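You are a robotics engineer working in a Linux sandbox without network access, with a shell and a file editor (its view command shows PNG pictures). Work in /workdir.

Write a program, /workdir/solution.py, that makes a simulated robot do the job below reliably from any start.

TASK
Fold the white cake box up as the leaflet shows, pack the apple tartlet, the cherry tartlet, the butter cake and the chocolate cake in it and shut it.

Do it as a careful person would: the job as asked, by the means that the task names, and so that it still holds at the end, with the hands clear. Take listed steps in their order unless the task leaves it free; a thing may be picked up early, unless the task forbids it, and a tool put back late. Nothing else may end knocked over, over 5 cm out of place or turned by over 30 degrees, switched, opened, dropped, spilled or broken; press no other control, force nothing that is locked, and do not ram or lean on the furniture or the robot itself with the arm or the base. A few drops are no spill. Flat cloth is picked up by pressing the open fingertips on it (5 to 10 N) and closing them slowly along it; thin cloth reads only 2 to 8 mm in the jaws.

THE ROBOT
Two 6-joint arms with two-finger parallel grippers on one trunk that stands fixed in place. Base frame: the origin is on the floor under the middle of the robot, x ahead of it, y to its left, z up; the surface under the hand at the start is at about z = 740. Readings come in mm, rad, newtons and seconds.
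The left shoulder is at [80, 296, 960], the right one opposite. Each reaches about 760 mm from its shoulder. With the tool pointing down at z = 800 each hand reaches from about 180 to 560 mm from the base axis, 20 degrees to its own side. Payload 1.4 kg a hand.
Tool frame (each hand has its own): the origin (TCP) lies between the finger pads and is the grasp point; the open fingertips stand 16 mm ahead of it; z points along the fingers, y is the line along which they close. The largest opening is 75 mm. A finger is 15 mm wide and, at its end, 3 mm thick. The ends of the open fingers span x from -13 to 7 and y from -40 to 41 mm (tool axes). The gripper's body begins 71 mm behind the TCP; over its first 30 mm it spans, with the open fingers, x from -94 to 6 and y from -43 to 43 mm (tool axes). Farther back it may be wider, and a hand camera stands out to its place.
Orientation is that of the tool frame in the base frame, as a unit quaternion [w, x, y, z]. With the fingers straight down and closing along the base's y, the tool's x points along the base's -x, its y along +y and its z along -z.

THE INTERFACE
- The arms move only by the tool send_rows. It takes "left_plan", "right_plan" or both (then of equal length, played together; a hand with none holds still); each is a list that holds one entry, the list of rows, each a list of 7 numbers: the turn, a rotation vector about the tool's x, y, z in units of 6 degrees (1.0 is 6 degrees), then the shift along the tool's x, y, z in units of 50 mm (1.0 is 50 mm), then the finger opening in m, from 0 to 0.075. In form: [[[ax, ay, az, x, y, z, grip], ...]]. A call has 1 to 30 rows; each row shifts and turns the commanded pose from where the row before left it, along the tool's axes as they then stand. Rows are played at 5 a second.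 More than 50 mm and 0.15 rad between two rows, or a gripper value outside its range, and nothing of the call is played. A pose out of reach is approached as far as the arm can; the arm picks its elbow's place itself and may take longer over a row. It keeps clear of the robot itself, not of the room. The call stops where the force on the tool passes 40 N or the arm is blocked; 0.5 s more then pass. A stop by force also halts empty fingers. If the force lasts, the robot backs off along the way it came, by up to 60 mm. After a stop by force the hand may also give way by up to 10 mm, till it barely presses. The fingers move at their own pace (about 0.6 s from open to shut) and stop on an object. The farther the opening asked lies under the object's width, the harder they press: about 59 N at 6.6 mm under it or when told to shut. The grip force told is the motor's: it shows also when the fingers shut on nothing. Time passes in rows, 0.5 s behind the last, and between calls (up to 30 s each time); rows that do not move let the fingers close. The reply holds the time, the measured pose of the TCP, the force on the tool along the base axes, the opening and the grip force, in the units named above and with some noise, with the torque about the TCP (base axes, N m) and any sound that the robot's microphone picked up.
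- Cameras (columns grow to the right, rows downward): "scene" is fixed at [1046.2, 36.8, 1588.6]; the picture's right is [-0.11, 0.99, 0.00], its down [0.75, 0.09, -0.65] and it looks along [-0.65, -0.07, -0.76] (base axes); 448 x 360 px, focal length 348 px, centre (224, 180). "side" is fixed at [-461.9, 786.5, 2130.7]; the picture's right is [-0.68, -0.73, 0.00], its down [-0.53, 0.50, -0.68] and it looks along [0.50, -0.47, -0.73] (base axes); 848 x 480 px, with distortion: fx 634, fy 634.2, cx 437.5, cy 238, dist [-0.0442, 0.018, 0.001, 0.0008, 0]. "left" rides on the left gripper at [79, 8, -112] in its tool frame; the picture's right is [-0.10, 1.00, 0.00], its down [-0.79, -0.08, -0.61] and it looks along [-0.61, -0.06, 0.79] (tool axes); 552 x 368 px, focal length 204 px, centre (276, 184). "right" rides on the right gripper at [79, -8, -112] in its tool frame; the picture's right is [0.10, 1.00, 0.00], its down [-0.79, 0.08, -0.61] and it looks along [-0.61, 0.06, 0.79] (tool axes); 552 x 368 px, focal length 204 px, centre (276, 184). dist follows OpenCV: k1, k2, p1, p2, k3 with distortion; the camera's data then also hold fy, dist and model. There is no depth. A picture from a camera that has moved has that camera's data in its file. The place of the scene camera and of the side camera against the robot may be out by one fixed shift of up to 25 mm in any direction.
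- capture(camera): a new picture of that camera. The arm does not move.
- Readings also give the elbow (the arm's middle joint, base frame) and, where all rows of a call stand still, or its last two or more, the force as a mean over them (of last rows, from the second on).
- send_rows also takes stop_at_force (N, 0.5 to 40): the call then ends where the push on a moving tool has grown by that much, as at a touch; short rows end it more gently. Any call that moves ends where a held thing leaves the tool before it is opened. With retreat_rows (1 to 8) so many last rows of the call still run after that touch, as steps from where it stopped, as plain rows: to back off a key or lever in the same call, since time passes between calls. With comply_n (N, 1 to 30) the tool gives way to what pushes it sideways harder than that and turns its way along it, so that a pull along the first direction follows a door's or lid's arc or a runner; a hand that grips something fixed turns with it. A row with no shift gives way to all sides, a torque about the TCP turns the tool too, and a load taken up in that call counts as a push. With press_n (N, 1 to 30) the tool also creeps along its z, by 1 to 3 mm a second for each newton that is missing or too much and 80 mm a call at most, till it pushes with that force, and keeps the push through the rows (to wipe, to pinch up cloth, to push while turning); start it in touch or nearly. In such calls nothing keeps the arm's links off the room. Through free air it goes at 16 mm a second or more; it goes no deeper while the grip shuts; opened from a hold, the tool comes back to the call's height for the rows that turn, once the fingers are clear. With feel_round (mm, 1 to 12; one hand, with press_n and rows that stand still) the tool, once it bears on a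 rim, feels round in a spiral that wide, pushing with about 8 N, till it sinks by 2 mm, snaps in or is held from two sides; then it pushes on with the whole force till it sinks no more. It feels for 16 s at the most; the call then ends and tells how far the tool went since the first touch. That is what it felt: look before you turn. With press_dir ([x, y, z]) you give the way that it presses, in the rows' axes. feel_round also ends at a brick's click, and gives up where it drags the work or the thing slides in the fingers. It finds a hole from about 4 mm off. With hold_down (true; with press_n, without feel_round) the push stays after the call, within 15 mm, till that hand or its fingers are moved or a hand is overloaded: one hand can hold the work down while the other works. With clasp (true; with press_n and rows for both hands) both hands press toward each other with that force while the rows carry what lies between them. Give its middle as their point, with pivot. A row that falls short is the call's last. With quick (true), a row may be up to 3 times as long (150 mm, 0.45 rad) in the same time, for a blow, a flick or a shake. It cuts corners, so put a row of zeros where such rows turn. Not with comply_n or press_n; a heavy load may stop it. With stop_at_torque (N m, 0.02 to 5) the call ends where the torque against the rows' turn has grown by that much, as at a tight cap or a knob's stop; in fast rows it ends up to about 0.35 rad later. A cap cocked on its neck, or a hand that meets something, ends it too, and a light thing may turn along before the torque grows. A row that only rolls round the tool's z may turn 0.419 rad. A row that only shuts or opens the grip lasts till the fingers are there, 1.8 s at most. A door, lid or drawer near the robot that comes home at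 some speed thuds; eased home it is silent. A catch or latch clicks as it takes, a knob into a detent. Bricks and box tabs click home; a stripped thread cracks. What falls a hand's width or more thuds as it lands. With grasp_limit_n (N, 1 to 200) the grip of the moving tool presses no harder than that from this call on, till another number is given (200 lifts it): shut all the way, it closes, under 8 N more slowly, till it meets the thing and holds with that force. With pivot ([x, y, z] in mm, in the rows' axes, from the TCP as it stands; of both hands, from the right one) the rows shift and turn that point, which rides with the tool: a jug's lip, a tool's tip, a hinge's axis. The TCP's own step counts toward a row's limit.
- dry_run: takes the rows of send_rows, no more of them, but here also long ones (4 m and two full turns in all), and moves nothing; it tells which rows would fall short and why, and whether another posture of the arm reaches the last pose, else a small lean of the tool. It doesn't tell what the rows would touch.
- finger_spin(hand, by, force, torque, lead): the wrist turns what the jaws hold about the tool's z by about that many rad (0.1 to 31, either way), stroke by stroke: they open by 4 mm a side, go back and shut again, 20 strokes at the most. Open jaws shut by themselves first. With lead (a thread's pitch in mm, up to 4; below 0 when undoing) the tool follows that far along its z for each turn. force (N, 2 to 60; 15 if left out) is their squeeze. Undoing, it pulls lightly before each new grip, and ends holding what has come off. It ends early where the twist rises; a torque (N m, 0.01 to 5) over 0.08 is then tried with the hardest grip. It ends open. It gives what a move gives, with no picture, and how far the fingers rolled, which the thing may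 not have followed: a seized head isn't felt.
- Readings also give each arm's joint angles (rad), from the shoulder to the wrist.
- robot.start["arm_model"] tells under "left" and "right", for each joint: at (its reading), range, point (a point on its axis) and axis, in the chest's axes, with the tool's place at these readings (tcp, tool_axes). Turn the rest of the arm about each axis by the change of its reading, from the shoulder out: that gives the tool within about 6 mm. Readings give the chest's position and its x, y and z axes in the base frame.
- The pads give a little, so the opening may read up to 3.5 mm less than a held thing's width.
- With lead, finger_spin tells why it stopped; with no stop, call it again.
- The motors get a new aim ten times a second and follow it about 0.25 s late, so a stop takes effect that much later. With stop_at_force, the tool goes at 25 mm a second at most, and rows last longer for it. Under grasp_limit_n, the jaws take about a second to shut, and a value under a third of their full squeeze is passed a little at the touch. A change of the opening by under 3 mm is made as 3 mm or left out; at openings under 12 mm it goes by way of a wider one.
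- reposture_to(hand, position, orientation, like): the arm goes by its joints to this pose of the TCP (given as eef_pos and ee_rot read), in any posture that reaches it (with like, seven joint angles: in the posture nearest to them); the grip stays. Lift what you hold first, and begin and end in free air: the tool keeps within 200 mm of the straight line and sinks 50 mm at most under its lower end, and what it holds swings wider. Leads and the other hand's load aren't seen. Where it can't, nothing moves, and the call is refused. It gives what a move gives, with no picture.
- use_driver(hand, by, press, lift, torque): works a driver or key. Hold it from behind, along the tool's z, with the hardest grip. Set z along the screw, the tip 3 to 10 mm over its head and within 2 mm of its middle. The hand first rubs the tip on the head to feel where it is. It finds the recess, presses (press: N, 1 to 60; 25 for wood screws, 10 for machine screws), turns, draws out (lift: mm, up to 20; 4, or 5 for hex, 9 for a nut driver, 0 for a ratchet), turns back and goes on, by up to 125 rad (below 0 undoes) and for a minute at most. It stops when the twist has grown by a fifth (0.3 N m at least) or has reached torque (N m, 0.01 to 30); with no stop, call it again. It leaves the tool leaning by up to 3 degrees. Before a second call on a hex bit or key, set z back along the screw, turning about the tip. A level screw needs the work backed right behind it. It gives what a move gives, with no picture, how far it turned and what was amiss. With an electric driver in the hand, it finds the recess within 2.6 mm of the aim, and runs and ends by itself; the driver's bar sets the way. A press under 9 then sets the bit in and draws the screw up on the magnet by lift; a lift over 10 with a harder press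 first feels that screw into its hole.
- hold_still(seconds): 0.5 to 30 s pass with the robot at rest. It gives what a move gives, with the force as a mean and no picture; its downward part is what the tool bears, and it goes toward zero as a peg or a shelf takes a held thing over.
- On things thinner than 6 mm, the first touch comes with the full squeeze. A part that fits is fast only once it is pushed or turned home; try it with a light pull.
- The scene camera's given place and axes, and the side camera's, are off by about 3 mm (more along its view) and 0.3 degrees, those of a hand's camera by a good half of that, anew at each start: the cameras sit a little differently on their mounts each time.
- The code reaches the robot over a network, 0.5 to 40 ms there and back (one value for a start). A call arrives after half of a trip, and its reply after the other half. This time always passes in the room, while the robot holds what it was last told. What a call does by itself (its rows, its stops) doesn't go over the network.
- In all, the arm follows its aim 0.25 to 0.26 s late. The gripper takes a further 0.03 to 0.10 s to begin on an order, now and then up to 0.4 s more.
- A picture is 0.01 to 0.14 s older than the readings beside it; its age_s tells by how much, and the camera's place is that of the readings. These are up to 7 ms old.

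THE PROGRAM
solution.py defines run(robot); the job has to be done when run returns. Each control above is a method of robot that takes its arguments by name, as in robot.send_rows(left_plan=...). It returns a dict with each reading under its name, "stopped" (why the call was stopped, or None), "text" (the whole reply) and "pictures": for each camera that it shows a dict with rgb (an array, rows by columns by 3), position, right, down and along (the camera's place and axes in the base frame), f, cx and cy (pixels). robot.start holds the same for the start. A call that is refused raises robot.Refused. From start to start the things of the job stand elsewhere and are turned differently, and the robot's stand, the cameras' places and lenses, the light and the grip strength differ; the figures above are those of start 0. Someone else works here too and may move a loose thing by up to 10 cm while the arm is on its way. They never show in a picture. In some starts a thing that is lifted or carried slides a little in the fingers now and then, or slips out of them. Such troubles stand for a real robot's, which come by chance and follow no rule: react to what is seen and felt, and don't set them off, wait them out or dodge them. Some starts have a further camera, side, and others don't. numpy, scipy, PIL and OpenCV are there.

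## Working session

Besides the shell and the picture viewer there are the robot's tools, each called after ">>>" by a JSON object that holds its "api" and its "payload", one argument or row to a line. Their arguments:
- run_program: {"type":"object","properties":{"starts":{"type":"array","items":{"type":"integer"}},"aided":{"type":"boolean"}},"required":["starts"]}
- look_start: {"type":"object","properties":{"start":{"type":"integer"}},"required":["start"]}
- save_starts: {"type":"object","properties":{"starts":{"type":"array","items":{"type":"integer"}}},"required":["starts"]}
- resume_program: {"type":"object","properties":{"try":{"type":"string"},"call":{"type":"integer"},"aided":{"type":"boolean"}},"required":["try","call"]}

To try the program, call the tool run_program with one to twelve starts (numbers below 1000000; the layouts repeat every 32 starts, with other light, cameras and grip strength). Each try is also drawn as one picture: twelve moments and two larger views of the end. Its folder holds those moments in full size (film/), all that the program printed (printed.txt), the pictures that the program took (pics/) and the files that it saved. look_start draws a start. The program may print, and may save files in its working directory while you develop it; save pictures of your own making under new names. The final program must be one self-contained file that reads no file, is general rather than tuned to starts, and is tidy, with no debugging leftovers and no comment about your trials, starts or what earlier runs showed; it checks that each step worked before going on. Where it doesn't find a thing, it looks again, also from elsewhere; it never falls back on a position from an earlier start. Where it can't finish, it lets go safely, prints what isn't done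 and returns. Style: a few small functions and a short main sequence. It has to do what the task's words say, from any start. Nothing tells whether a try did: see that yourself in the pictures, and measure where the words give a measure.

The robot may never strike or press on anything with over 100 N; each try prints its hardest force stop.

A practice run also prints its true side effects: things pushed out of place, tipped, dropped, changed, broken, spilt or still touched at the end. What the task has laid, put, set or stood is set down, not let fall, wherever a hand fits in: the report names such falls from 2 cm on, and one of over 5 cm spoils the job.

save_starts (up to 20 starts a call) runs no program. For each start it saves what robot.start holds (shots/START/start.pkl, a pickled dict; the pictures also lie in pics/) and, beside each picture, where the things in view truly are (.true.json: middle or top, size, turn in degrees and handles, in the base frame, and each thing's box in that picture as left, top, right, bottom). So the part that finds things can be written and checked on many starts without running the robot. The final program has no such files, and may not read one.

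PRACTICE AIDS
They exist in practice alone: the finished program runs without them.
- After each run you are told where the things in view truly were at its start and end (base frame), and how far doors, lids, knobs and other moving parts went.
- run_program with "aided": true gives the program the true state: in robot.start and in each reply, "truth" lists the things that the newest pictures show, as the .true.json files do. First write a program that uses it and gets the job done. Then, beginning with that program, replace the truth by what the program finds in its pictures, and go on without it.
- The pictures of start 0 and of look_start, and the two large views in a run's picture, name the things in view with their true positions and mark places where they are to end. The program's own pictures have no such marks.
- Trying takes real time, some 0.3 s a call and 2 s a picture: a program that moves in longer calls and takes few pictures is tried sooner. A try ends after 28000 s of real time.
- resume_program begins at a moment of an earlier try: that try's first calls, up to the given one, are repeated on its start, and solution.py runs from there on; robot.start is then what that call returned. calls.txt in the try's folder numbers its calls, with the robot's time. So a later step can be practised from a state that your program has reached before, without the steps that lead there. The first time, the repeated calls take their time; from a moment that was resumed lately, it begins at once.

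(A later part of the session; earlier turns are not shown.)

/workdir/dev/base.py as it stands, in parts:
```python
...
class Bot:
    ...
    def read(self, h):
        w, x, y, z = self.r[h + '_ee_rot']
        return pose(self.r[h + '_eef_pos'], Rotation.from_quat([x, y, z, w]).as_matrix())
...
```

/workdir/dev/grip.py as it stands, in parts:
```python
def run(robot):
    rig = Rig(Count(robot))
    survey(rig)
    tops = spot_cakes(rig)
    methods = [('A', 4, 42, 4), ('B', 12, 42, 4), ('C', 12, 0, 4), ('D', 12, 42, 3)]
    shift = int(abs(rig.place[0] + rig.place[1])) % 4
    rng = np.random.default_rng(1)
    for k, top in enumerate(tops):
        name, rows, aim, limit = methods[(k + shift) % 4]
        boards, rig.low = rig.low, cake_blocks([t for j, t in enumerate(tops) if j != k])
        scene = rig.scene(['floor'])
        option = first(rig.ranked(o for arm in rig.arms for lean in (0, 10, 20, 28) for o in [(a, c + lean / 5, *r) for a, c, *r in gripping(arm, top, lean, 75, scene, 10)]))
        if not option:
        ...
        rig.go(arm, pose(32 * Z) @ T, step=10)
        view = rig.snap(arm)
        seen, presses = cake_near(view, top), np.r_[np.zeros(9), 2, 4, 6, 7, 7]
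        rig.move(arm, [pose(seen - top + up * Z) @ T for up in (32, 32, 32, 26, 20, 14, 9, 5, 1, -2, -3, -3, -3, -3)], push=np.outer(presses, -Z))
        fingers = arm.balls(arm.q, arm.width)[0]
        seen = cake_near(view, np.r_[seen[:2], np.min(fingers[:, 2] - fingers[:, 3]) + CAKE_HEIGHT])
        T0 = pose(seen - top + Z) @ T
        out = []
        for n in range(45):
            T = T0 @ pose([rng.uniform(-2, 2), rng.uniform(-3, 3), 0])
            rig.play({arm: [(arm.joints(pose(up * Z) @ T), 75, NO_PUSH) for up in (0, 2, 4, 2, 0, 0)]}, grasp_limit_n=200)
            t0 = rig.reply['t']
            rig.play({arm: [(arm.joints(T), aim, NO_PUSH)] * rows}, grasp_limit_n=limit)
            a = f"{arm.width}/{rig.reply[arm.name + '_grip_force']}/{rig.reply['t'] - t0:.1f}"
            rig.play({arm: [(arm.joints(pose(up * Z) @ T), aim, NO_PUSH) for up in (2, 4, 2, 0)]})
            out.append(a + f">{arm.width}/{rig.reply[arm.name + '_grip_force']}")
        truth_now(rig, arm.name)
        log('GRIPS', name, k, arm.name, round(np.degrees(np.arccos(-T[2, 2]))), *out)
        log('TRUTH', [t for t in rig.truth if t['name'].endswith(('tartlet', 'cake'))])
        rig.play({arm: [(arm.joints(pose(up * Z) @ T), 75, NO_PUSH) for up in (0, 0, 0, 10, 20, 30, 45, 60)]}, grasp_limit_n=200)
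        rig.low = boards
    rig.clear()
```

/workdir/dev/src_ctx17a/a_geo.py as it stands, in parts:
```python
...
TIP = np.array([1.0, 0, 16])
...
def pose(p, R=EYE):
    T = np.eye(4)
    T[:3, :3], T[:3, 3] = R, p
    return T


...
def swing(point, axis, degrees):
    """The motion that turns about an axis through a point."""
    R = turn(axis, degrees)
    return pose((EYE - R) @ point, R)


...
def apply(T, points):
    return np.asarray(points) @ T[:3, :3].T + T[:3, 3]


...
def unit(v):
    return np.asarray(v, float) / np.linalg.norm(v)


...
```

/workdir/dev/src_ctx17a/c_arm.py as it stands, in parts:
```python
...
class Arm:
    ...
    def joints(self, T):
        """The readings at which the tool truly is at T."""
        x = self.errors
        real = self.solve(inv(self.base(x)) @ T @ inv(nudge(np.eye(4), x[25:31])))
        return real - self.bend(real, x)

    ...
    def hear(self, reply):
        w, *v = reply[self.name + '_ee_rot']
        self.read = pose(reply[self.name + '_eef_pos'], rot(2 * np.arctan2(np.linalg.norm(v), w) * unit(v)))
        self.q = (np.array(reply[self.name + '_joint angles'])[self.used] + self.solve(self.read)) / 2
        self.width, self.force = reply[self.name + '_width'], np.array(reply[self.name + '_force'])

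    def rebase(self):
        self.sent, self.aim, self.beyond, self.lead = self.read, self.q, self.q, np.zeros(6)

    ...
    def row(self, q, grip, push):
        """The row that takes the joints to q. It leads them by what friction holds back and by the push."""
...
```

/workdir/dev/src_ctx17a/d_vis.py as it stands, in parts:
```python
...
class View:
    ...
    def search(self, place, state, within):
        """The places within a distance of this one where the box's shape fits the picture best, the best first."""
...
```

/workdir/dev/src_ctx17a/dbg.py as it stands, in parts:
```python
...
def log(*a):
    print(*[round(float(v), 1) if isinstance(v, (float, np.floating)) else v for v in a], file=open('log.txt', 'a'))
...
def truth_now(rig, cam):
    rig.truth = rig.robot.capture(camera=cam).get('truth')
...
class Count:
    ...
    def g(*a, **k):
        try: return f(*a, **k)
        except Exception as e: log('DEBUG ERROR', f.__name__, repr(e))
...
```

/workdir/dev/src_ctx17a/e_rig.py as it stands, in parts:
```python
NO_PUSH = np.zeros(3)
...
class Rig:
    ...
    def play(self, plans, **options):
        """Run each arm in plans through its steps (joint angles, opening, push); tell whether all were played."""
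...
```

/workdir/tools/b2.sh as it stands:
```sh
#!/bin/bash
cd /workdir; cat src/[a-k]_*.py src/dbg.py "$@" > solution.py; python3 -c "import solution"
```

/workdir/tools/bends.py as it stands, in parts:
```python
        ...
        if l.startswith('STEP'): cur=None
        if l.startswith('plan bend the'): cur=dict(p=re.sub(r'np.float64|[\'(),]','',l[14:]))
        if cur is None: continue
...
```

```bash
cd /workdir; for d in runs/067_*; do echo $d; grep GRIPS $d/log.txt | python3 -c "
import sys,re
for l in sys.stdin:
    w=l.split(); g=[[float(x) for x in re.split('[/>]',t)] for t in w[5:]]
    import numpy as np; g=np.array(g)
    print(*w[1:5],'w %.1f-%.1f'%(g[:,0].min(),g[:,0].max()),'F %.1f %.1f %.1f'%(g[:,1].min(),np.median(g[:,1]),g[:,1].max()),'t %.1f-%.1f'%(g[:,2].min(),g[:,2].max()),'after F %.1f %.1f'%(g[:,4].min(),g[:,4].max()),'low',int((g[:,4]<1.3).sum()),'high',[(i,*g[i]) for i in np.flatnonzero((g[:,1]>6.5)|(g[:,4]>6.5))][:6])
" | sed 's/np.float64//g; s/np.int64//g; s/[()]//g'; grep -c STOP $d/log.txt; done; grep TRUTH runs/067_start1356/log.txt | head -1 | cut -c1-600
```

```text
runs/067_start1153
B 0 left 0 w 40.9-45.4 F 1.9 3.4 4.1 t 4.5-5.4 after F 2.3 4.2 low 0 high []
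C 1 left 0 w 44.1-45.0 F 2.6 3.3 4.0 t 4.5-5.0 after F 2.7 4.0 low 0 high []
D 2 right 28 w 41.9-48.2 F 0.0 3.4 5.8 t 4.5-5.4 after F 0.0 8.6 low 4 high [4, 48.2, 1.9, 4.8, 41.2, 8.6]
A 3 right 0 w 41.9-47.0 F 1.9 4.1 6.9 t 2.9-4.7 after F 1.3 6.7 low 0 high [5, 42.1, 6.3, 3.8, 42.1, 6.7, 14, 41.9, 6.6, 4.5, 41.9, 6.5, 21, 41.9, 6.9, 4.7, 41.9, 6.6, 24, 42.3, 6.3, 3.4, 42.3, 6.7]
9
runs/067_start1224
B 0 left 0 w 44.8-45.1 F 3.4 4.2 5.2 t 4.5-4.9 after F 3.4 5.2 low 0 high []
C 1 left 0 w 0.0-45.6 F 0.0 3.8 17.8 t 4.5-7.6 after F 0.0 17.9 low 11 high [22, 44.8, 2.2, 4.8, 41.3, 7.5, 31, 0.0, 16.9, 7.6, 0.0, 15.7, 33, 0.0, 11.2, 7.5, 0.0, 10.8, 36, 0.0, 17.8, 7.6, 0.0, 17.9, 39, 0.0, 15.5, 7.5, 0.0, 15.9, 40, 0.0, 10.4, 7.5, 0.0, 10.5]
D 2 right 28 w 40.5-45.6 F 2.3 3.4 5.9 t 4.5-5.4 after F 2.0 6.1 low 0 high []
A 3 right 0 w 39.2-44.8 F 0.0 3.4 37.2 t 2.9-4.4 after F 0.0 5.0 low 10 high [33, 39.2, 37.2, 4.4, 41.9, 2.4]
9
runs/067_start1290
B 0 left 0 w 41.8-46.6 F 2.6 3.9 5.5 t 4.5-5.1 after F 2.3 5.6 low 0 high []
C 1 left 0 w 39.9-46.8 F 2.2 3.5 8.1 t 4.5-4.9 after F 2.7 7.8 low 0 high [42, 39.9, 8.1, 4.9, 39.9, 7.8]
D 2 right 0 w 42.0-45.8 F 1.7 3.7 5.7 t 4.5-6.3 after F 1.7 5.9 low 0 high []
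A 3 right 0 w 42.0-45.1 F 0.0 0.1 5.6 t 2.9-4.0 after F 0.0 5.9 low 23 high []
3
runs/067_start1356
D 0 left 0 w 41.0-46.4 F 1.5 3.8 6.2 t 4.5-5.6 after F 1.4 6.5 low 0 high []
A 1 left 0 w 35.9-46.4 F 0.2 3.8 18.9 t 2.7-4.9 after F 0.2 5.9 low 7 high [41, 35.9, 18.9, 4.4, 42.1, 1.8]
B 2 right 0 w 42.1-45.6 F 2.2 4.6 6.6 t 4.5-5.3 after F 2.3 6.3 low 0 high [43, 42.1, 6.6, 4.9, 42.1, 6.3]
C 3 right 0 w 33.1-44.9 F 2.7 4.1 8.2 t 4.5-5.5 after F 2.3 7.5 low 0 high [24, 39.8, 7.2, 4.9, 39.8, 6.9, 29, 38.2, 7.6, 4.9, 38.2, 7.2, 32, 37.8, 8.2, 5.5, 37.8, 7.4, 35, 35.5, 7.9, 5.4, 35.5, 7.4, 36, 36.3, 6.9, 5.3, 36.3, 7.3, 42, 33.1, 7.1, 5.5, 33.1, 7.5]
14
TRUTH [{'name': 'apple tartlet', 'centre': [429.0, 166.0, 757.0], 'size': [52.0, 52.0, 18.0], 'yaw': 59.0, 'tilt': 0, 'foot_top_z': [748.0, 766.0]}, {'name': 'cherry tartlet', 'centre': [366.0, 196.0, 757.0], 'size': [52.0, 52.0, 18.0], 'yaw': 97.0, 'tilt': 0, 'foot_top_z': [748.0, 766.0]}, {'name': 'butter cake', 'centre': [332.0, -412.0, 757.0], 'size': [50.0, 50.0, 19.0], 'yaw': -16.0, 'tilt': 0, 'foot_top_z': [748.0, 767.0]}, {'name': 'chocolate cake', 'centre': [418.0, -421.0, 757.0], 'size': [50.0, 50.0, 19.0], 'yaw': 24.0, 'tilt': 0, 'foot_top_z': [748.0, 767.0]}]
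```

```bash
cd /workdir; p(){ grep "GRIPS $2" runs/067_start$1/log.txt | tr ' ' '\n' | tail -n +6 | sed -n "$3p" | tr '\n' ' '; echo; echo; }; p 1153 B 1,45; p 1356 D 1,45; p 1224 A 25,38; p 1356 A 30,45; grep STOP runs/067_*/log.txt | sed -E 's/.*start//; s/\(.*hand\)//' | cut -c1-60 | sort | uniq -c
```

```text
45.4/2.9/4.7>45.4/2.5 45.4/3.7/4.8>45.4/3.5 45.4/3.3/4.5>45.2/3.5 45.2/3.6/4.8>45.4/3.5 45.4/3.2/4.5>45.4/2.8 45.2/3.8/4.5>45.2/2.6 45.4/3.0/4.6>45.4/2.9 45.2/3.4/4.7>45.2/3.1 45.2/3.0/4.5>45.2/3.2 45.2/2.8/4.7>45.2/2.9 45.4/3.9/4.7>45.4/3.4 45.2/3.0/4.6>45.2/3.1 45.0/3.2/4.5>45.0/2.7 44.5/3.5/4.5>44.5/4.1 44.8/3.2/4.6>44.8/3.6 44.8/3.4/4.7>44.8/3.0 44.3/3.8/4.6>44.3/3.8 44.3/3.3/4.7>44.3/4.2 44.8/3.5/4.7>44.8/3.2 44.8/3.4/4.8>44.8/3.1 44.3/4.1/4.5>44.3/3.8 44.8/3.9/4.8>44.8/2.9 44.3/3.4/4.7>44.3/3.8 44.8/3.4/4.7>44.8/2.4 44.3/3.6/4.6>44.3/4.1 45.0/3.2/4.7>44.8/3.4 44.8/3.2/4.6>44.8/3.2 44.8/3.2/4.5>44.8/3.2 44.8/3.3/4.5>44.8/3.6 44.3/3.8/4.6>44.3/3.1 44.8/2.7/4.7>44.8/3.1 44.3/3.6/4.6>44.3/3.4 44.8/3.1/4.8>44.8/3.3 44.3/3.8/4.5>44.3/3.7 44.8/3.4/4.8>44.8/3.4 44.3/3.6/4.7>44.3/3.8 44.3/3.7/5.1>44.3/3.4 44.8/3.3/4.6>44.8/2.6 44.3/3.0/4.5>44.3/3.9 44.8/2.8/4.6>44.8/3.2 44.8/3.2/4.5>44.8/3.0 44.3/3.6/4.5>44.3/3.4 44.8/3.2/4.8>44.8/3.3 41.9/1.9/5.0>41.9/2.3 40.9/3.5/5.4>40.9/2.8 

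44.9/3.8/4.5>44.9/4.0 45.2/3.6/4.5>45.2/3.5 45.2/4.6/4.6>45.2/4.3 44.9/4.0/4.5>44.9/3.6 43.3/6.2/4.5>43.3/6.5 44.9/3.9/4.7>44.9/3.7 44.1/4.2/4.7>44.1/4.5 45.2/2.7/4.5>45.2/3.6 44.9/4.1/4.6>44.9/4.0 44.5/4.4/4.5>44.1/4.4 44.9/4.0/4.7>44.9/3.5 44.1/4.2/4.5>44.1/3.7 44.9/3.2/4.5>44.9/4.1 44.1/4.4/4.5>44.1/4.3 44.9/3.5/4.8>44.9/3.6 44.9/4.5/4.7>44.9/3.4 44.5/4.1/4.5>44.5/4.1 44.5/3.9/4.5>44.5/3.1 44.9/3.2/4.5>44.9/3.0 44.5/3.8/4.8>44.5/3.4 44.5/4.2/4.7>44.5/3.8 44.5/3.5/4.5>44.5/3.5 44.1/4.5/4.7>44.1/4.9 44.9/3.7/4.5>44.9/3.6 46.4/3.0/4.6>46.4/2.1 44.9/3.7/4.6>44.9/3.2 46.4/3.0/4.5>46.4/2.0 44.1/5.0/4.7>44.1/3.9 44.9/3.4/4.7>44.9/2.5 44.9/3.6/4.8>44.9/3.5 46.4/2.8/4.6>46.4/2.2 44.9/3.3/4.7>44.9/3.1 44.5/4.0/4.7>44.5/3.6 44.5/1.5/4.9>44.5/2.0 44.9/3.1/4.7>44.9/3.5 41.7/2.0/5.5>41.7/1.4 41.0/4.9/5.6>41.0/5.2 42.1/2.9/5.3>42.1/1.9 41.7/2.7/5.1>41.7/2.9 42.1/2.1/5.3>42.5/3.2 41.3/4.1/5.3>41.3/3.8 41.7/3.1/5.4>41.7/3.5 41.0/4.6/5.5>41.0/4.0 41.7/3.4/5.3>41.7/3.1 41.0/4.3/5.3>41.0/4.3 

43.5/3.5/3.1>43.5/3.0 42.4/4.3/3.4>42.7/4.4 43.5/3.6/3.1>43.5/3.5 43.5/4.1/3.2>43.5/3.8 42.7/4.4/2.9>42.7/4.0 42.4/4.5/3.6>42.4/4.3 43.5/3.1/3.1>43.5/3.2 42.4/3.8/3.3>42.7/4.9 41.9/2.4/4.3>41.9/2.6 39.2/37.2/4.4>41.9/2.4 40.5/3.2/3.6>40.5/2.7 40.5/0.3/3.3>40.5/0.0 40.5/0.1/3.3>40.5/0.1 40.8/1.4/3.4>40.8/1.1 

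44.5/3.7/3.1>44.5/4.5 45.2/5.2/3.0>45.2/4.5 42.5/4.8/3.1>42.5/4.8 42.5/4.9/3.3>42.5/5.9 42.5/1.5/4.3>42.5/1.9 42.1/1.7/3.5>42.1/1.2 40.6/4.6/4.5>42.1/2.1 42.1/1.1/3.1>42.1/0.9 42.1/1.4/3.3>42.1/1.6 42.1/0.8/3.1>42.1/1.0 42.1/0.2/3.2>42.1/0.3 42.5/1.6/3.2>42.5/1.2 35.9/18.9/4.4>42.1/1.8 42.1/0.8/3.1>42.1/0.2 41.0/0.8/3.6>41.0/0.6 42.1/1.9/4.9>42.1/2.1 

      2 1153/log.txt:STOP stopped in row 11 : the held thing left th
      6 1153/log.txt:STOP stopped in row 4 : the held thing left the
      1 1153/log.txt:STOP stopped in row 5 : the held thing left the
      5 1224/log.txt:STOP stopped in row 4 : the held thing left the
      1 1224/log.txt:STOP stopped in row 7 : the held thing left the
      1 1224/log.txt:STOP stopped in row 8 : the held thing left the
      2 1224/log.txt:STOP stopped in row 9 : the held thing left the
      1 1290/log.txt:STOP stopped in row 11 : the held thing left th
      1 1290/log.txt:STOP stopped in row 4 : the held thing left the
      1 1290/log.txt:STOP stopped in row 7 : the held thing left the
      7 1356/log.txt:STOP stopped in row 4 : the held thing left the
      3 1356/log.txt:STOP stopped in row 5 : the held thing left the
      2 1356/log.txt:STOP stopped in row 6 : the held thing left the
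      2 1356/log.txt:STOP stopped in row 7 : the held thing left the
```

```bash
cd /workdir
python3 - <<'EOF'
s=open('/workdir/dev/grip.py').read()
s=s.replace("methods = [('A', 4, 42, 4), ('B', 12, 42, 4), ('C', 12, 0, 4), ('D', 12, 42, 3)]","methods = [('L4', 8, 42, 4), ('L3', 8, 42, 2.8), ('L2', 8, 42, 2), ('L1', 8, 42, 1.3)]")
a=s.index("        for n in range(45):"); b=s.index("        truth_now(rig, arm.name)\n        log('GRIPS'")
s=s[:a]+'''        def once(steps, **kw):
            rig.reply = rig.robot.send_rows(**{arm.name + '_plan': [[arm.row(*st) for st in steps]]}, **kw); rig.hear(rig.reply)
            st = rig.reply['stopped']
            if st: arm.rebase()
            return f"{arm.width}/{rig.reply[arm.name + '_grip_force']}" + ('S' + re.search(r'row (\\d+)', st)[1] if st else '')
        c = apply(T0, TIP); P = pose(np.zeros(3))
        for n in range(55):
            if n % 6 == 0:
                truth_now(rig, arm.name)
                ts = [np.array(t['centre']) for t in rig.truth if t['name'].endswith(('tartlet', 'cake'))]
                tc = min(ts, key=lambda t: np.linalg.norm((t - top)[:2])) if n == 0 else min(ts, key=lambda t: np.linalg.norm(t - last))
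                if n == 0: tc0 = tc
                last = tc; P = pose((tc - tc0) * (1, 1, 0))
            T = P @ T0 @ pose([rng.uniform(-3, 3), rng.uniform(-3, 3), 0])
            T = swing(apply(T, TIP), Z, rng.uniform(-8, 8)) @ T
            rig.play({arm: [(arm.joints(pose(up * Z) @ T), 75, NO_PUSH) for up in (0, 0, 2, 4, 2, 0, 0)]}, grasp_limit_n=200)
            t0 = rig.reply['t']
            a = once([(arm.joints(T), aim, NO_PUSH)] * rows, grasp_limit_n=limit) + f"/{rig.reply['t'] - t0:.1f}"
            if 'S' not in a:
                a += '>' + once([(arm.joints(pose(up * Z) @ T), aim, NO_PUSH) for up in (3, 6, 9, 6, 3, 0)])
            out.append(a)
            once([(arm.aim, 75, NO_PUSH)] * 2, grasp_limit_n=200)
'''+s[b:]
open('/workdir/dev/grip.py','w').write(s)
EOF
tools/b2.sh dev/grip.py
```

```text
(no output)
```

>>> {"api": "run_program", "payload": {
  "starts": [1224,1290,1356,1153],
  "aided": true
}}

```text
start 1224: the program ran to its end; ended at 2023 s after 979 calls; force stops 0; side effects: none; picture: runs/068_start1224/film.png
truly, at the start (base frame, mm): white cake box middle [335.0, -4.0, 741.0], turned -86.0 degrees; apple tartlet middle [340.0, 368.0, 757.0], turned 116.0 degrees; white cake box inside top [337.0, -4.0, 743.0], turned -86.0 degrees; cherry tartlet middle [262.0, 331.0, 757.0], turned 156.0 degrees; butter cake middle [554.0, -258.0, 757.0], turned 179.0 degrees; chocolate cake middle [469.0, -272.0, 757.0], turned -141.0 degrees; white cake box left side middle [327.0, 106.0, 741.0], turned to 0.0 degrees (shut 90.0, open 0.0); white cake box left front ear middle [228.0, 98.0, 741.0], turned to -0.0 degrees (shut 90.0, open 0.0); white cake box left back ear middle [424.0, 113.0, 741.0], turned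 to 0.0 degrees (shut 90.0, open 0.0); white cake box front wall middle [238.0, -11.0, 741.0], turned to -0.0 degrees (shut 90.0, open 0.0); white cake box wall top middle [211.0, -13.0, 741.0], turned to -0.0 degrees (shut 90.0, open 0.0); white cake box back wall middle [433.0, 3.0, 741.0], turned to -0.0 degrees (shut 90.0, open 0.0); white cake box inner wall middle [185.0, -15.0, 741.0], turned to 0.0 degrees (shut 90.0, open 0.0); white cake box left lid wing middle [521.0, 110.0, 741.0], turned to 0.0 degrees (shut 90.0, open 0.0); tartlet board middle [301.0, 349.0, 744.0], turned 116.0 degrees; white cake box right side middle [343.0, -114.0, 741.0], turned to 0.0 degrees (shut 90.0, open 0.0)
truly, at the end (base frame, mm): white cake box middle [335.0, -4.0, 741.0], turned -86.0 degrees; apple tartlet middle [352.0, 377.0, 757.0], turned 112.0 degrees; white cake box inside top [337.0, -4.0, 743.0], turned -86.0 degrees; cherry tartlet middle [252.0, 329.0, 757.0], turned 146.0 degrees; butter cake middle [548.0, -234.0, 757.0], turned 173.0 degrees; chocolate cake middle [484.0, -280.0, 757.0], turned -135.0 degrees; tartlet board middle [300.0, 349.0, 744.0], turned 116.0 degrees; white cake box right front ear middle [244.0, -121.0, 741.0], turned to -0.0 degrees (shut 90.0, open 0.0); cake board middle [511.0, -265.0, 744.0], turned 99.0 degrees; white cake box right side middle [343.0, -114.0, 741.0], turned to 0.0 degrees (shut 90.0, open 0.0); white cake box left side middle [327.0, 106.0, 741.0], turned to 0.0 degrees (shut 90.0, open 0.0); white cake box left front ear middle [228.0, 98.0, 741.0], turned to -0.0 degrees (shut 90.0, open 0.0); white cake box left back ear middle [424.0, 113.0, 741.0], turned to 0.0 degrees (shut 90.0, open 0.0); white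 cake box right back ear middle [440.0, -106.0, 741.0], turned to 0.0 degrees (shut 90.0, open 0.0); white cake box front wall middle [238.0, -11.0, 741.0], turned to -0.0 degrees (shut 90.0, open 0.0); white cake box wall top middle [211.0, -13.0, 741.0], turned to -0.0 degrees (shut 90.0, open 0.0)
truly, parts that move: white cake box left side turns from 90 (shut) to 0 (open) degrees: 0 at the start, 0 to 0 on the way, 0 at the end; white cake box left front ear turns from 90 (shut) to 0 (open) degrees: -0 at the start, -0 to -0 on the way, -0 at the end; white cake box left back ear turns from 90 (shut) to 0 (open) degrees: 0 at the start, 0 to 0 on the way, 0 at the end; white cake box front wall turns from 90 (shut) to 0 (open) degrees: -0 at the start, -0 to -0 on the way, -0 at the end; white cake box wall top turns from 90 (shut) to 0 (open) degrees: -0 at the start, -0 to -0 on the way, -0 at the end; white cake box back wall turns from 90 (shut) to 0 (open) degrees: -0 at the start, -0 to -0 on the way, -0 at the end; white cake box inner wall turns from 90 (shut) to 0 (open) degrees: 0 at the start, 0 to 0 on the way, 0 at the end; white cake box left lid wing turns from 90 (shut) to 0 (open) degrees: 0 at the start, 0 to 0 on the way, 0 at the end

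start 1290: the program ran to its end; ended at 1896 s after 931 calls; force stops 0; side effects: butter cake broken; chocolate cake broken; picture: runs/068_start1290/film.png
truly, at the start (base frame, mm): white cake box middle [391.0, 61.0, 741.0], turned -112.0 degrees; apple tartlet middle [317.0, 340.0, 757.0], turned -79.0 degrees; white cake box inside top [392.0, 60.0, 743.0], turned -112.0 degrees; cherry tartlet middle [401.0, 357.0, 757.0], turned -39.0 degrees; butter cake middle [327.0, -239.0, 757.0], turned -57.0 degrees; chocolate cake middle [385.0, -303.0, 757.0], turned -17.0 degrees; white cake box right side middle [349.0, -41.0, 741.0], turned to 0.0 degrees (shut 90.0, open 0.0); white cake box right front ear middle [257.0, -3.0, 741.0], turned to -0.0 degrees (shut 90.0, open 0.0); white cake box right back ear middle [439.0, -78.0, 741.0], turned to 0.0 degrees (shut 90.0, open 0.0); white cake box left front ear middle [340.0, 201.0, 741.0], turned to -0.0 degrees (shut 90.0, open 0.0); white cake box wall top middle [276.0, 108.0, 741.0], turned to -0.0 degrees (shut 90.0, open 0.0); white cake box inner wall middle [251.0, 118.0, 741.0], turned to 0.0 degrees (shut 90.0, open 0.0); white cake box front wall middle [300.0, 98.0, 741.0], turned to -0.0 degrees (shut 90.0, open 0.0); cake board middle [356.0, -271.0, 744.0], turned -137.0 degrees; white cake box back wall middle [481.0, 24.0, 741.0], turned to -0.0 degrees (shut 90.0, open 0.0); white cake box right lid wing middle [532.0, -105.0, 741.0], turned to 0.0 degrees (shut 90.0, open 0.0)
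truly, at the end (base frame, mm): white cake box middle [391.0, 61.0, 741.0], turned -112.0 degrees; apple tartlet middle [302.0, 380.0, 757.0], turned -71.0 degrees; white cake box inside top [392.0, 60.0, 743.0], turned -112.0 degrees; cherry tartlet middle [416.0, 396.0, 757.0], turned -39.0 degrees; butter cake middle [305.0, -237.0, 757.0], turned -59.0 degrees; chocolate cake middle [397.0, -313.0, 757.0], turned -9.0 degrees; tartlet board middle [358.0, 349.0, 744.0], turned -79.0 degrees; cake board middle [360.0, -257.0, 744.0], turned -143.0 degrees; white cake box left front ear middle [340.0, 201.0, 741.0], turned to -0.0 degrees (shut 90.0, open 0.0); white cake box inner wall middle [251.0, 118.0, 741.0], turned to 0.0 degrees (shut 90.0, open 0.0); white cake box left side middle [433.0, 163.0, 741.0], turned to 0.0 degrees (shut 90.0, open 0.0); white cake box wall top middle [276.0, 108.0, 741.0], turned to -0.0 degrees (shut 90.0, open 0.0); white cake box front wall middle [300.0, 98.0, 741.0], turned to -0.0 degrees (shut 90.0, open 0.0); white cake box right back ear middle [439.0, -78.0, 741.0], turned to 0.0 degrees (shut 90.0, open 0.0); white cake box right side middle [349.0, -41.0, 741.0], turned to 0.0 degrees (shut 90.0, open 0.0); leaflet middle [697.0, -362.0, 873.0], turned -100.0 degrees
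truly, parts that move: white cake box right side turns from 90 (shut) to 0 (open) degrees: 0 at the start, 0 to 0 on the way, 0 at the end; white cake box right front ear turns from 90 (shut) to 0 (open) degrees: -0 at the start, -0 to -0 on the way, -0 at the end; white cake box right back ear turns from 90 (shut) to 0 (open) degrees: 0 at the start, 0 to 0 on the way, 0 at the end; white cake box left front ear turns from 90 (shut) to 0 (open) degrees: -0 at the start, -0 to -0 on the way, -0 at the end; white cake box wall top turns from 90 (shut) to 0 (open) degrees: -0 at the start, -0 to -0 on the way, -0 at the end; white cake box inner wall turns from 90 (shut) to 0 (open) degrees: 0 at the start, 0 to 0 on the way, 0 at the end; white cake box front wall turns from 90 (shut) to 0 (open) degrees: -0 at the start, -0 to -0 on the way, -0 at the end; white cake box back wall turns from 90 (shut) to 0 (open) degrees: -0 at the start, -0 to -0 on the way, -0 at the end

start 1356: the program ran to its end; ended at 2026 s after 972 calls; force stops 0; side effects: cherry tartlet broken; picture: runs/068_start1356/film.png
truly, at the start (base frame, mm): white cake box middle [447.0, -102.0, 741.0], turned -57.0 degrees; apple tartlet middle [442.0, 166.0, 757.0], turned 64.0 degrees; white cake box inside top [449.0, -101.0, 743.0], turned -57.0 degrees; cherry tartlet middle [365.0, 204.0, 757.0], turned 104.0 degrees; butter cake middle [332.0, -412.0, 757.0], turned -16.0 degrees; chocolate cake middle [418.0, -421.0, 757.0], turned 24.0 degrees; white cake box right front ear middle [423.0, -248.0, 741.0], turned to -0.0 degrees (shut 90.0, open 0.0); white cake box inner wall middle [321.0, -184.0, 741.0], turned to 0.0 degrees (shut 90.0, open 0.0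); white cake box left front ear middle [304.0, -64.0, 741.0], turned to -0.0 degrees (shut 90.0, open 0.0); cake board middle [375.0, -416.0, 744.0], turned -96.0 degrees; white cake box left side middle [387.0, -9.0, 741.0], turned to 0.0 degrees (shut 90.0, open 0.0); white cake box wall top middle [343.0, -169.0, 741.0], turned to -0.0 degrees (shut 90.0, open 0.0); white cake box front wall middle [365.0, -155.0, 741.0], turned to -0.0 degrees (shut 90.0, open 0.0); tartlet board middle [403.0, 185.0, 744.0], turned 64.0 degrees; white cake box left back ear middle [469.0, 44.0, 741.0], turned to 0.0 degrees (shut 90.0, open 0.0); white cake box right side middle [507.0, -194.0, 741.0], turned to 0.0 degrees (shut 90.0, open 0.0)
truly, at the end (base frame, mm): white cake box middle [447.0, -102.0, 741.0], turned -57.0 degrees; apple tartlet middle [467.0, 141.0, 757.0], turned 63.0 degrees; white cake box inside top [449.0, -101.0, 743.0], turned -57.0 degrees; cherry tartlet middle [380.0, 203.0, 757.0], turned 100.0 degrees; butter cake middle [376.0, -399.0, 757.0], turned -14.0 degrees; chocolate cake middle [448.0, -449.0, 757.0], turned 15.0 degrees; cake board middle [374.0, -416.0, 744.0], turned -96.0 degrees; white cake box right front ear middle [423.0, -248.0, 741.0], turned to -0.0 degrees (shut 90.0, open 0.0); white cake box inner wall middle [321.0, -184.0, 741.0], turned to 0.0 degrees (shut 90.0, open 0.0); tartlet board middle [403.0, 191.0, 744.0], turned 67.0 degrees; white cake box wall top middle [343.0, -169.0, 741.0], turned to -0.0 degrees (shut 90.0, open 0.0); white cake box front wall middle [365.0, -155.0, 741.0], turned to -0.0 degrees (shut 90.0, open 0.0); white cake box right side middle [507.0, -194.0, 741.0], turned to 0.0 degrees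 (shut 90.0, open 0.0); white cake box left front ear middle [304.0, -64.0, 741.0], turned to -0.0 degrees (shut 90.0, open 0.0)
truly, parts that move: white cake box right front ear turns from 90 (shut) to 0 (open) degrees: -0 at the start, -0 to -0 on the way, -0 at the end; white cake box inner wall turns from 90 (shut) to 0 (open) degrees: 0 at the start, 0 to 0 on the way, 0 at the end; white cake box left front ear turns from 90 (shut) to 0 (open) degrees: -0 at the start, -0 to -0 on the way, -0 at the end; white cake box left side turns from 90 (shut) to 0 (open) degrees: 0 at the start, 0 to 0 on the way, 0 at the end; white cake box wall top turns from 90 (shut) to 0 (open) degrees: -0 at the start, -0 to -0 on the way, -0 at the end; white cake box front wall turns from 90 (shut) to 0 (open) degrees: -0 at the start, -0 to -0 on the way, -0 at the end; white cake box left back ear turns from 90 (shut) to 0 (open) degrees: 0 at the start, 0 to 0 on the way, 0 at the end; white cake box right side turns from 90 (shut) to 0 (open) degrees: 0 at the start, 0 to 0 on the way, 0 at the end

start 1153: the program ran to its end; ended at 1991 s after 951 calls; force stops 0; side effects: chocolate cake broken; tartlet board was pushed out of place; cake board was pushed out of place; picture: runs/068_start1153/film.png
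truly, at the start (base frame, mm): white cake box middle [429.0, -17.0, 741.0], turned -68.0 degrees; apple tartlet middle [360.0, 259.0, 757.0], turned 4.0 degrees; white cake box inside top [431.0, -17.0, 743.0], turned -68.0 degrees; cherry tartlet middle [354.0, 345.0, 757.0], turned 44.0 degrees; butter cake middle [531.0, -291.0, 757.0], turned -100.0 degrees; chocolate cake middle [531.0, -377.0, 757.0], turned -60.0 degrees; white cake box right front ear middle [377.0, -157.0, 741.0], turned to -0.0 degrees (shut 90.0, open 0.0); white cake box wall top middle [313.0, -64.0, 741.0], turned to -0.0 degrees (shut 90.0, open 0.0); white cake box inner wall middle [289.0, -73.0, 741.0], turned to 0.0 degrees (shut 90.0, open 0.0); white cake box front wall middle [338.0, -54.0, 741.0], turned to -0.0 degrees (shut 90.0, open 0.0); white cake box right side middle [470.0, -120.0, 741.0], turned to 0.0 degrees (shut 90.0, open 0.0); white cake box left front ear middle [295.0, 48.0, 741.0], turned to -0.0 degrees (shut 90.0, open 0.0); white cake box left side middle [388.0, 85.0, 741.0], turned to 0.0 degrees (shut 90.0, open 0.0); white cake box right back ear middle [560.0, -84.0, 741.0], turned to 0.0 degrees (shut 90.0, open 0.0); tartlet board middle [357.0, 302.0, 744.0], turned 4.0 degrees; cake board middle [531.0, -334.0, 744.0], turned -180.0 degrees
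truly, at the end (base frame, mm): white cake box middle [429.0, -17.0, 741.0], turned -68.0 degrees; apple tartlet middle [391.0, 196.0, 757.0], turned -14.0 degrees; white cake box inside top [431.0, -17.0, 743.0], turned -68.0 degrees; cherry tartlet middle [337.0, 343.0, 749.0], turned 13.0 degrees; butter cake middle [521.0, -297.0, 754.0], turned -107.0 degrees; chocolate cake middle [545.0, -409.0, 755.0], turned -46.0 degrees; tartlet board middle [406.0, 246.0, 744.0], turned -9.0 degrees; white cake box right front ear middle [377.0, -157.0, 741.0], turned to -0.0 degrees (shut 90.0, open 0.0); white cake box inner wall middle [289.0, -73.0, 741.0], turned to 0.0 degrees (shut 90.0, open 0.0); cake board middle [592.0, -358.0, 744.0], turned -171.0 degrees; white cake box wall top middle [313.0, -64.0, 741.0], turned to -0.0 degrees (shut 90.0, open 0.0); white cake box right side middle [470.0, -120.0, 741.0], turned to 0.0 degrees (shut 90.0, open 0.0); white cake box left side middle [388.0, 85.0, 741.0], turned to 0.0 degrees (shut 90.0, open 0.0); white cake box front wall middle [338.0, -54.0, 741.0], turned to -0.0 degrees (shut 90.0, open 0.0); white cake box left back ear middle [478.0, 121.0, 741.0], turned to 0.0 degrees (shut 90.0, open 0.0); white cake box left front ear middle [295.0, 48.0, 741.0], turned to -0.0 degrees (shut 90.0, open 0.0)
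truly, parts that move: white cake box right front ear turns from 90 (shut) to 0 (open) degrees: -0 at the start, -0 to -0 on the way, -0 at the end; white cake box wall top turns from 90 (shut) to 0 (open) degrees: -0 at the start, -0 to -0 on the way, -0 at the end; white cake box inner wall turns from 90 (shut) to 0 (open) degrees: 0 at the start, 0 to 0 on the way, 0 at the end; white cake box front wall turns from 90 (shut) to 0 (open) degrees: -0 at the start, -0 to -0 on the way, -0 at the end; white cake box right side turns from 90 (shut) to 0 (open) degrees: 0 at the start, 0 to 0 on the way, 0 at the end; white cake box left front ear turns from 90 (shut) to 0 (open) degrees: -0 at the start, -0 to -0 on the way, -0 at the end; white cake box left side turns from 90 (shut) to 0 (open) degrees: 0 at the start, 0 to 0 on the way, 0 at the end; white cake box right back ear turns from 90 (shut) to 0 (open) degrees: 0 at the start, 0 to 0 on the way, 0 at the end
```

```bash
cd /workdir; cat > tools/gr2.py <<'EOF'
import sys,re,glob,numpy as np
for d in sorted(glob.glob(f'/workdir/runs/{sys.argv[1]}_*')):
    for l in open(d+'/log.txt'):
        if not l.startswith('GRIPS'): continue
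        w=l.split(); g=np.array([[float(x) for x in re.findall(r'[\d.]+',re.sub(r'S\d+','',t))[:3]] for t in w[5:]])
        odd=[f'{i}:{t}' for i,t in enumerate(w[5:]) if 'S' in t or g[i,1]>7]
        print(d[-4:],*w[1:5],'w %.1f %.1f F %.1f %.1f %.1f'%(g[:,0].min(),np.median(g[:,0]),g[:,1].min(),np.median(g[:,1]),g[:,1].max()),len(odd),*odd[:7])
EOF
python3 tools/gr2.py 068
```

```text
1153 L3 0 left 0 w 41.6 44.6 F 1.7 3.5 14.6 3 30:42.7/5.9S8/4.0 42:43.7/14.6/4.3>42.8/5.5 46:41.6/7.6S8/4.0
1153 L2 1 left 0 w 43.4 45.0 F 0.8 3.4 5.0 0
1153 L1 2 right 28 w 43.0 48.2 F 0.4 1.2 5.8 0
1153 L4 3 right 0 w 36.5 41.9 F 0.1 3.8 10.6 29 26:42.8/2.5S8/4.4 27:41.2/4.4S5/3.4 28:41.9/3.6S6/3.2 29:40.7/5.3S5/3.2 30:41.9/2.9S5/3.2 31:41.9/1.9S5/3.2 32:41.9/3.1S4/3.3
1224 L4 0 left 0 w 44.3 45.4 F 3.5 4.3 5.0 0
1224 L3 1 left 0 w 44.0 45.1 F 1.3 4.1 6.4 0
1224 L2 2 right 28 w 41.0 44.6 F 0.9 2.8 5.6 2 21:41.0/4.9S7/3.6 47:47.0/0.9/4.0>42.7/4.1S6
1224 L1 3 right 0 w 41.0 47.2 F 0.2 1.5 6.4 1 27:41.0/6.4S8/3.8
1290 L1 0 left 0 w 42.8 47.7 F 0.2 1.8 6.4 0
1290 L4 1 left 0 w 43.3 45.4 F 2.1 3.8 6.7 0
1290 L3 2 right 0 w 40.3 41.8 F 0.0 3.0 5.1 32 5:40.7/3.9S8/3.8 7:42.0/3.7S6/3.4 9:41.8/1.3S7/3.5 12:41.4/2.8S5/2.9 15:41.8/2.1S4/3.1 16:40.5/3.8S4/3.1 17:40.5/3.6S4/3.0
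1290 L2 3 right 0 w 40.5 42.4 F 0.2 2.2 15.2 17 19:42.0/0.2S8/4.0 20:42.2/3.2S8/3.8 22:41.8/2.2S6/3.2 26:41.6/3.4S4/3.0 29:42.2/0.3S8/3.9 31:42.4/2.5S8/3.8 34:42.0/1.9S5/3.3
1356 L4 0 left 0 w 44.1 44.9 F 2.7 3.9 5.0 0
1356 L3 1 left 0 w 36.7 44.1 F 1.2 3.6 10.2 10 7:42.1/8.8S8/4.4 9:42.1/8.3S8/4.3 27:40.2/10.2S8/4.9 30:42.1/8.9/4.3>41.7/7.5S1 39:36.7/10.2S8/3.9 47:41.7/2.0S7/3.6 48:40.6/3.0S4/3.0
1356 L2 2 right 0 w 43.3 44.9 F 1.1 3.1 5.1 0
1356 L1 3 right 0 w 41.7 48.4 F 0.7 1.1 6.7 1 8:41.7/6.7S8/4.0
```

```bash
cd /workdir
python3 - <<'EOF'
s=open('/workdir/dev/grip.py').read()
s=s.replace("methods = [('L4', 8, 42, 4), ('L3', 8, 42, 2.8), ('L2', 8, 42, 2), ('L1', 8, 42, 1.3)]","methods = [('P445', 8, 44.5, 200), ('P45', 8, 45, 200), ('P455', 8, 45.5, 200), ('P46', 8, 46, 200)]")
s=s.replace("for n in range(55):","for n in range(45):").replace("if n % 6 == 0:","if n % 3 == 0:")
s=s.replace("P = pose((tc - tc0) * (1, 1, 0))","ax = unit(T0[:3, 0] * (1, 1, 0)); P = pose(ax * ((tc - tc0) @ ax))")
s=s.replace("once([(arm.joints(T), aim, NO_PUSH)] * rows, grasp_limit_n=limit)","once([(arm.joints(T), aim + 3.2 * k, NO_PUSH) for k in (5, 4, 3, 2, 1, 0, 0)], grasp_limit_n=limit)")
s=s.replace("""                a += '>' + once([(arm.joints(pose(up * Z) @ T), aim, NO_PUSH) for up in (3, 6, 9, 6, 3, 0)])
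""","""                a += '>' + once([(arm.joints(pose(up * Z) @ T), aim, NO_PUSH) for up in (4, 10, 18, 22)])
                truth_now(rig, arm.name)
                a += '^%d' % (min((np.array(t['centre']) for t in rig.truth if t['name'].endswith(('tartlet', 'cake'))), key=lambda t: np.linalg.norm((t - last)[:2]))[2] - 757)
                once([(arm.joints(pose(up * Z) @ T), aim, NO_PUSH) for up in (16, 10, 4, 1, -1)])
""")
open('/workdir/dev/grip.py','w').write(s)
s=open('/workdir/tools/gr2.py').read()
s=s.replace("or g[i,1]>7]","or g[i,1]>7 or ('^' in t and int(t.split('^')[1])<13)]")
open('/workdir/tools/gr2.py','w').write(s)
EOF
tools/b2.sh dev/grip.py
```

```text
(no output)
```

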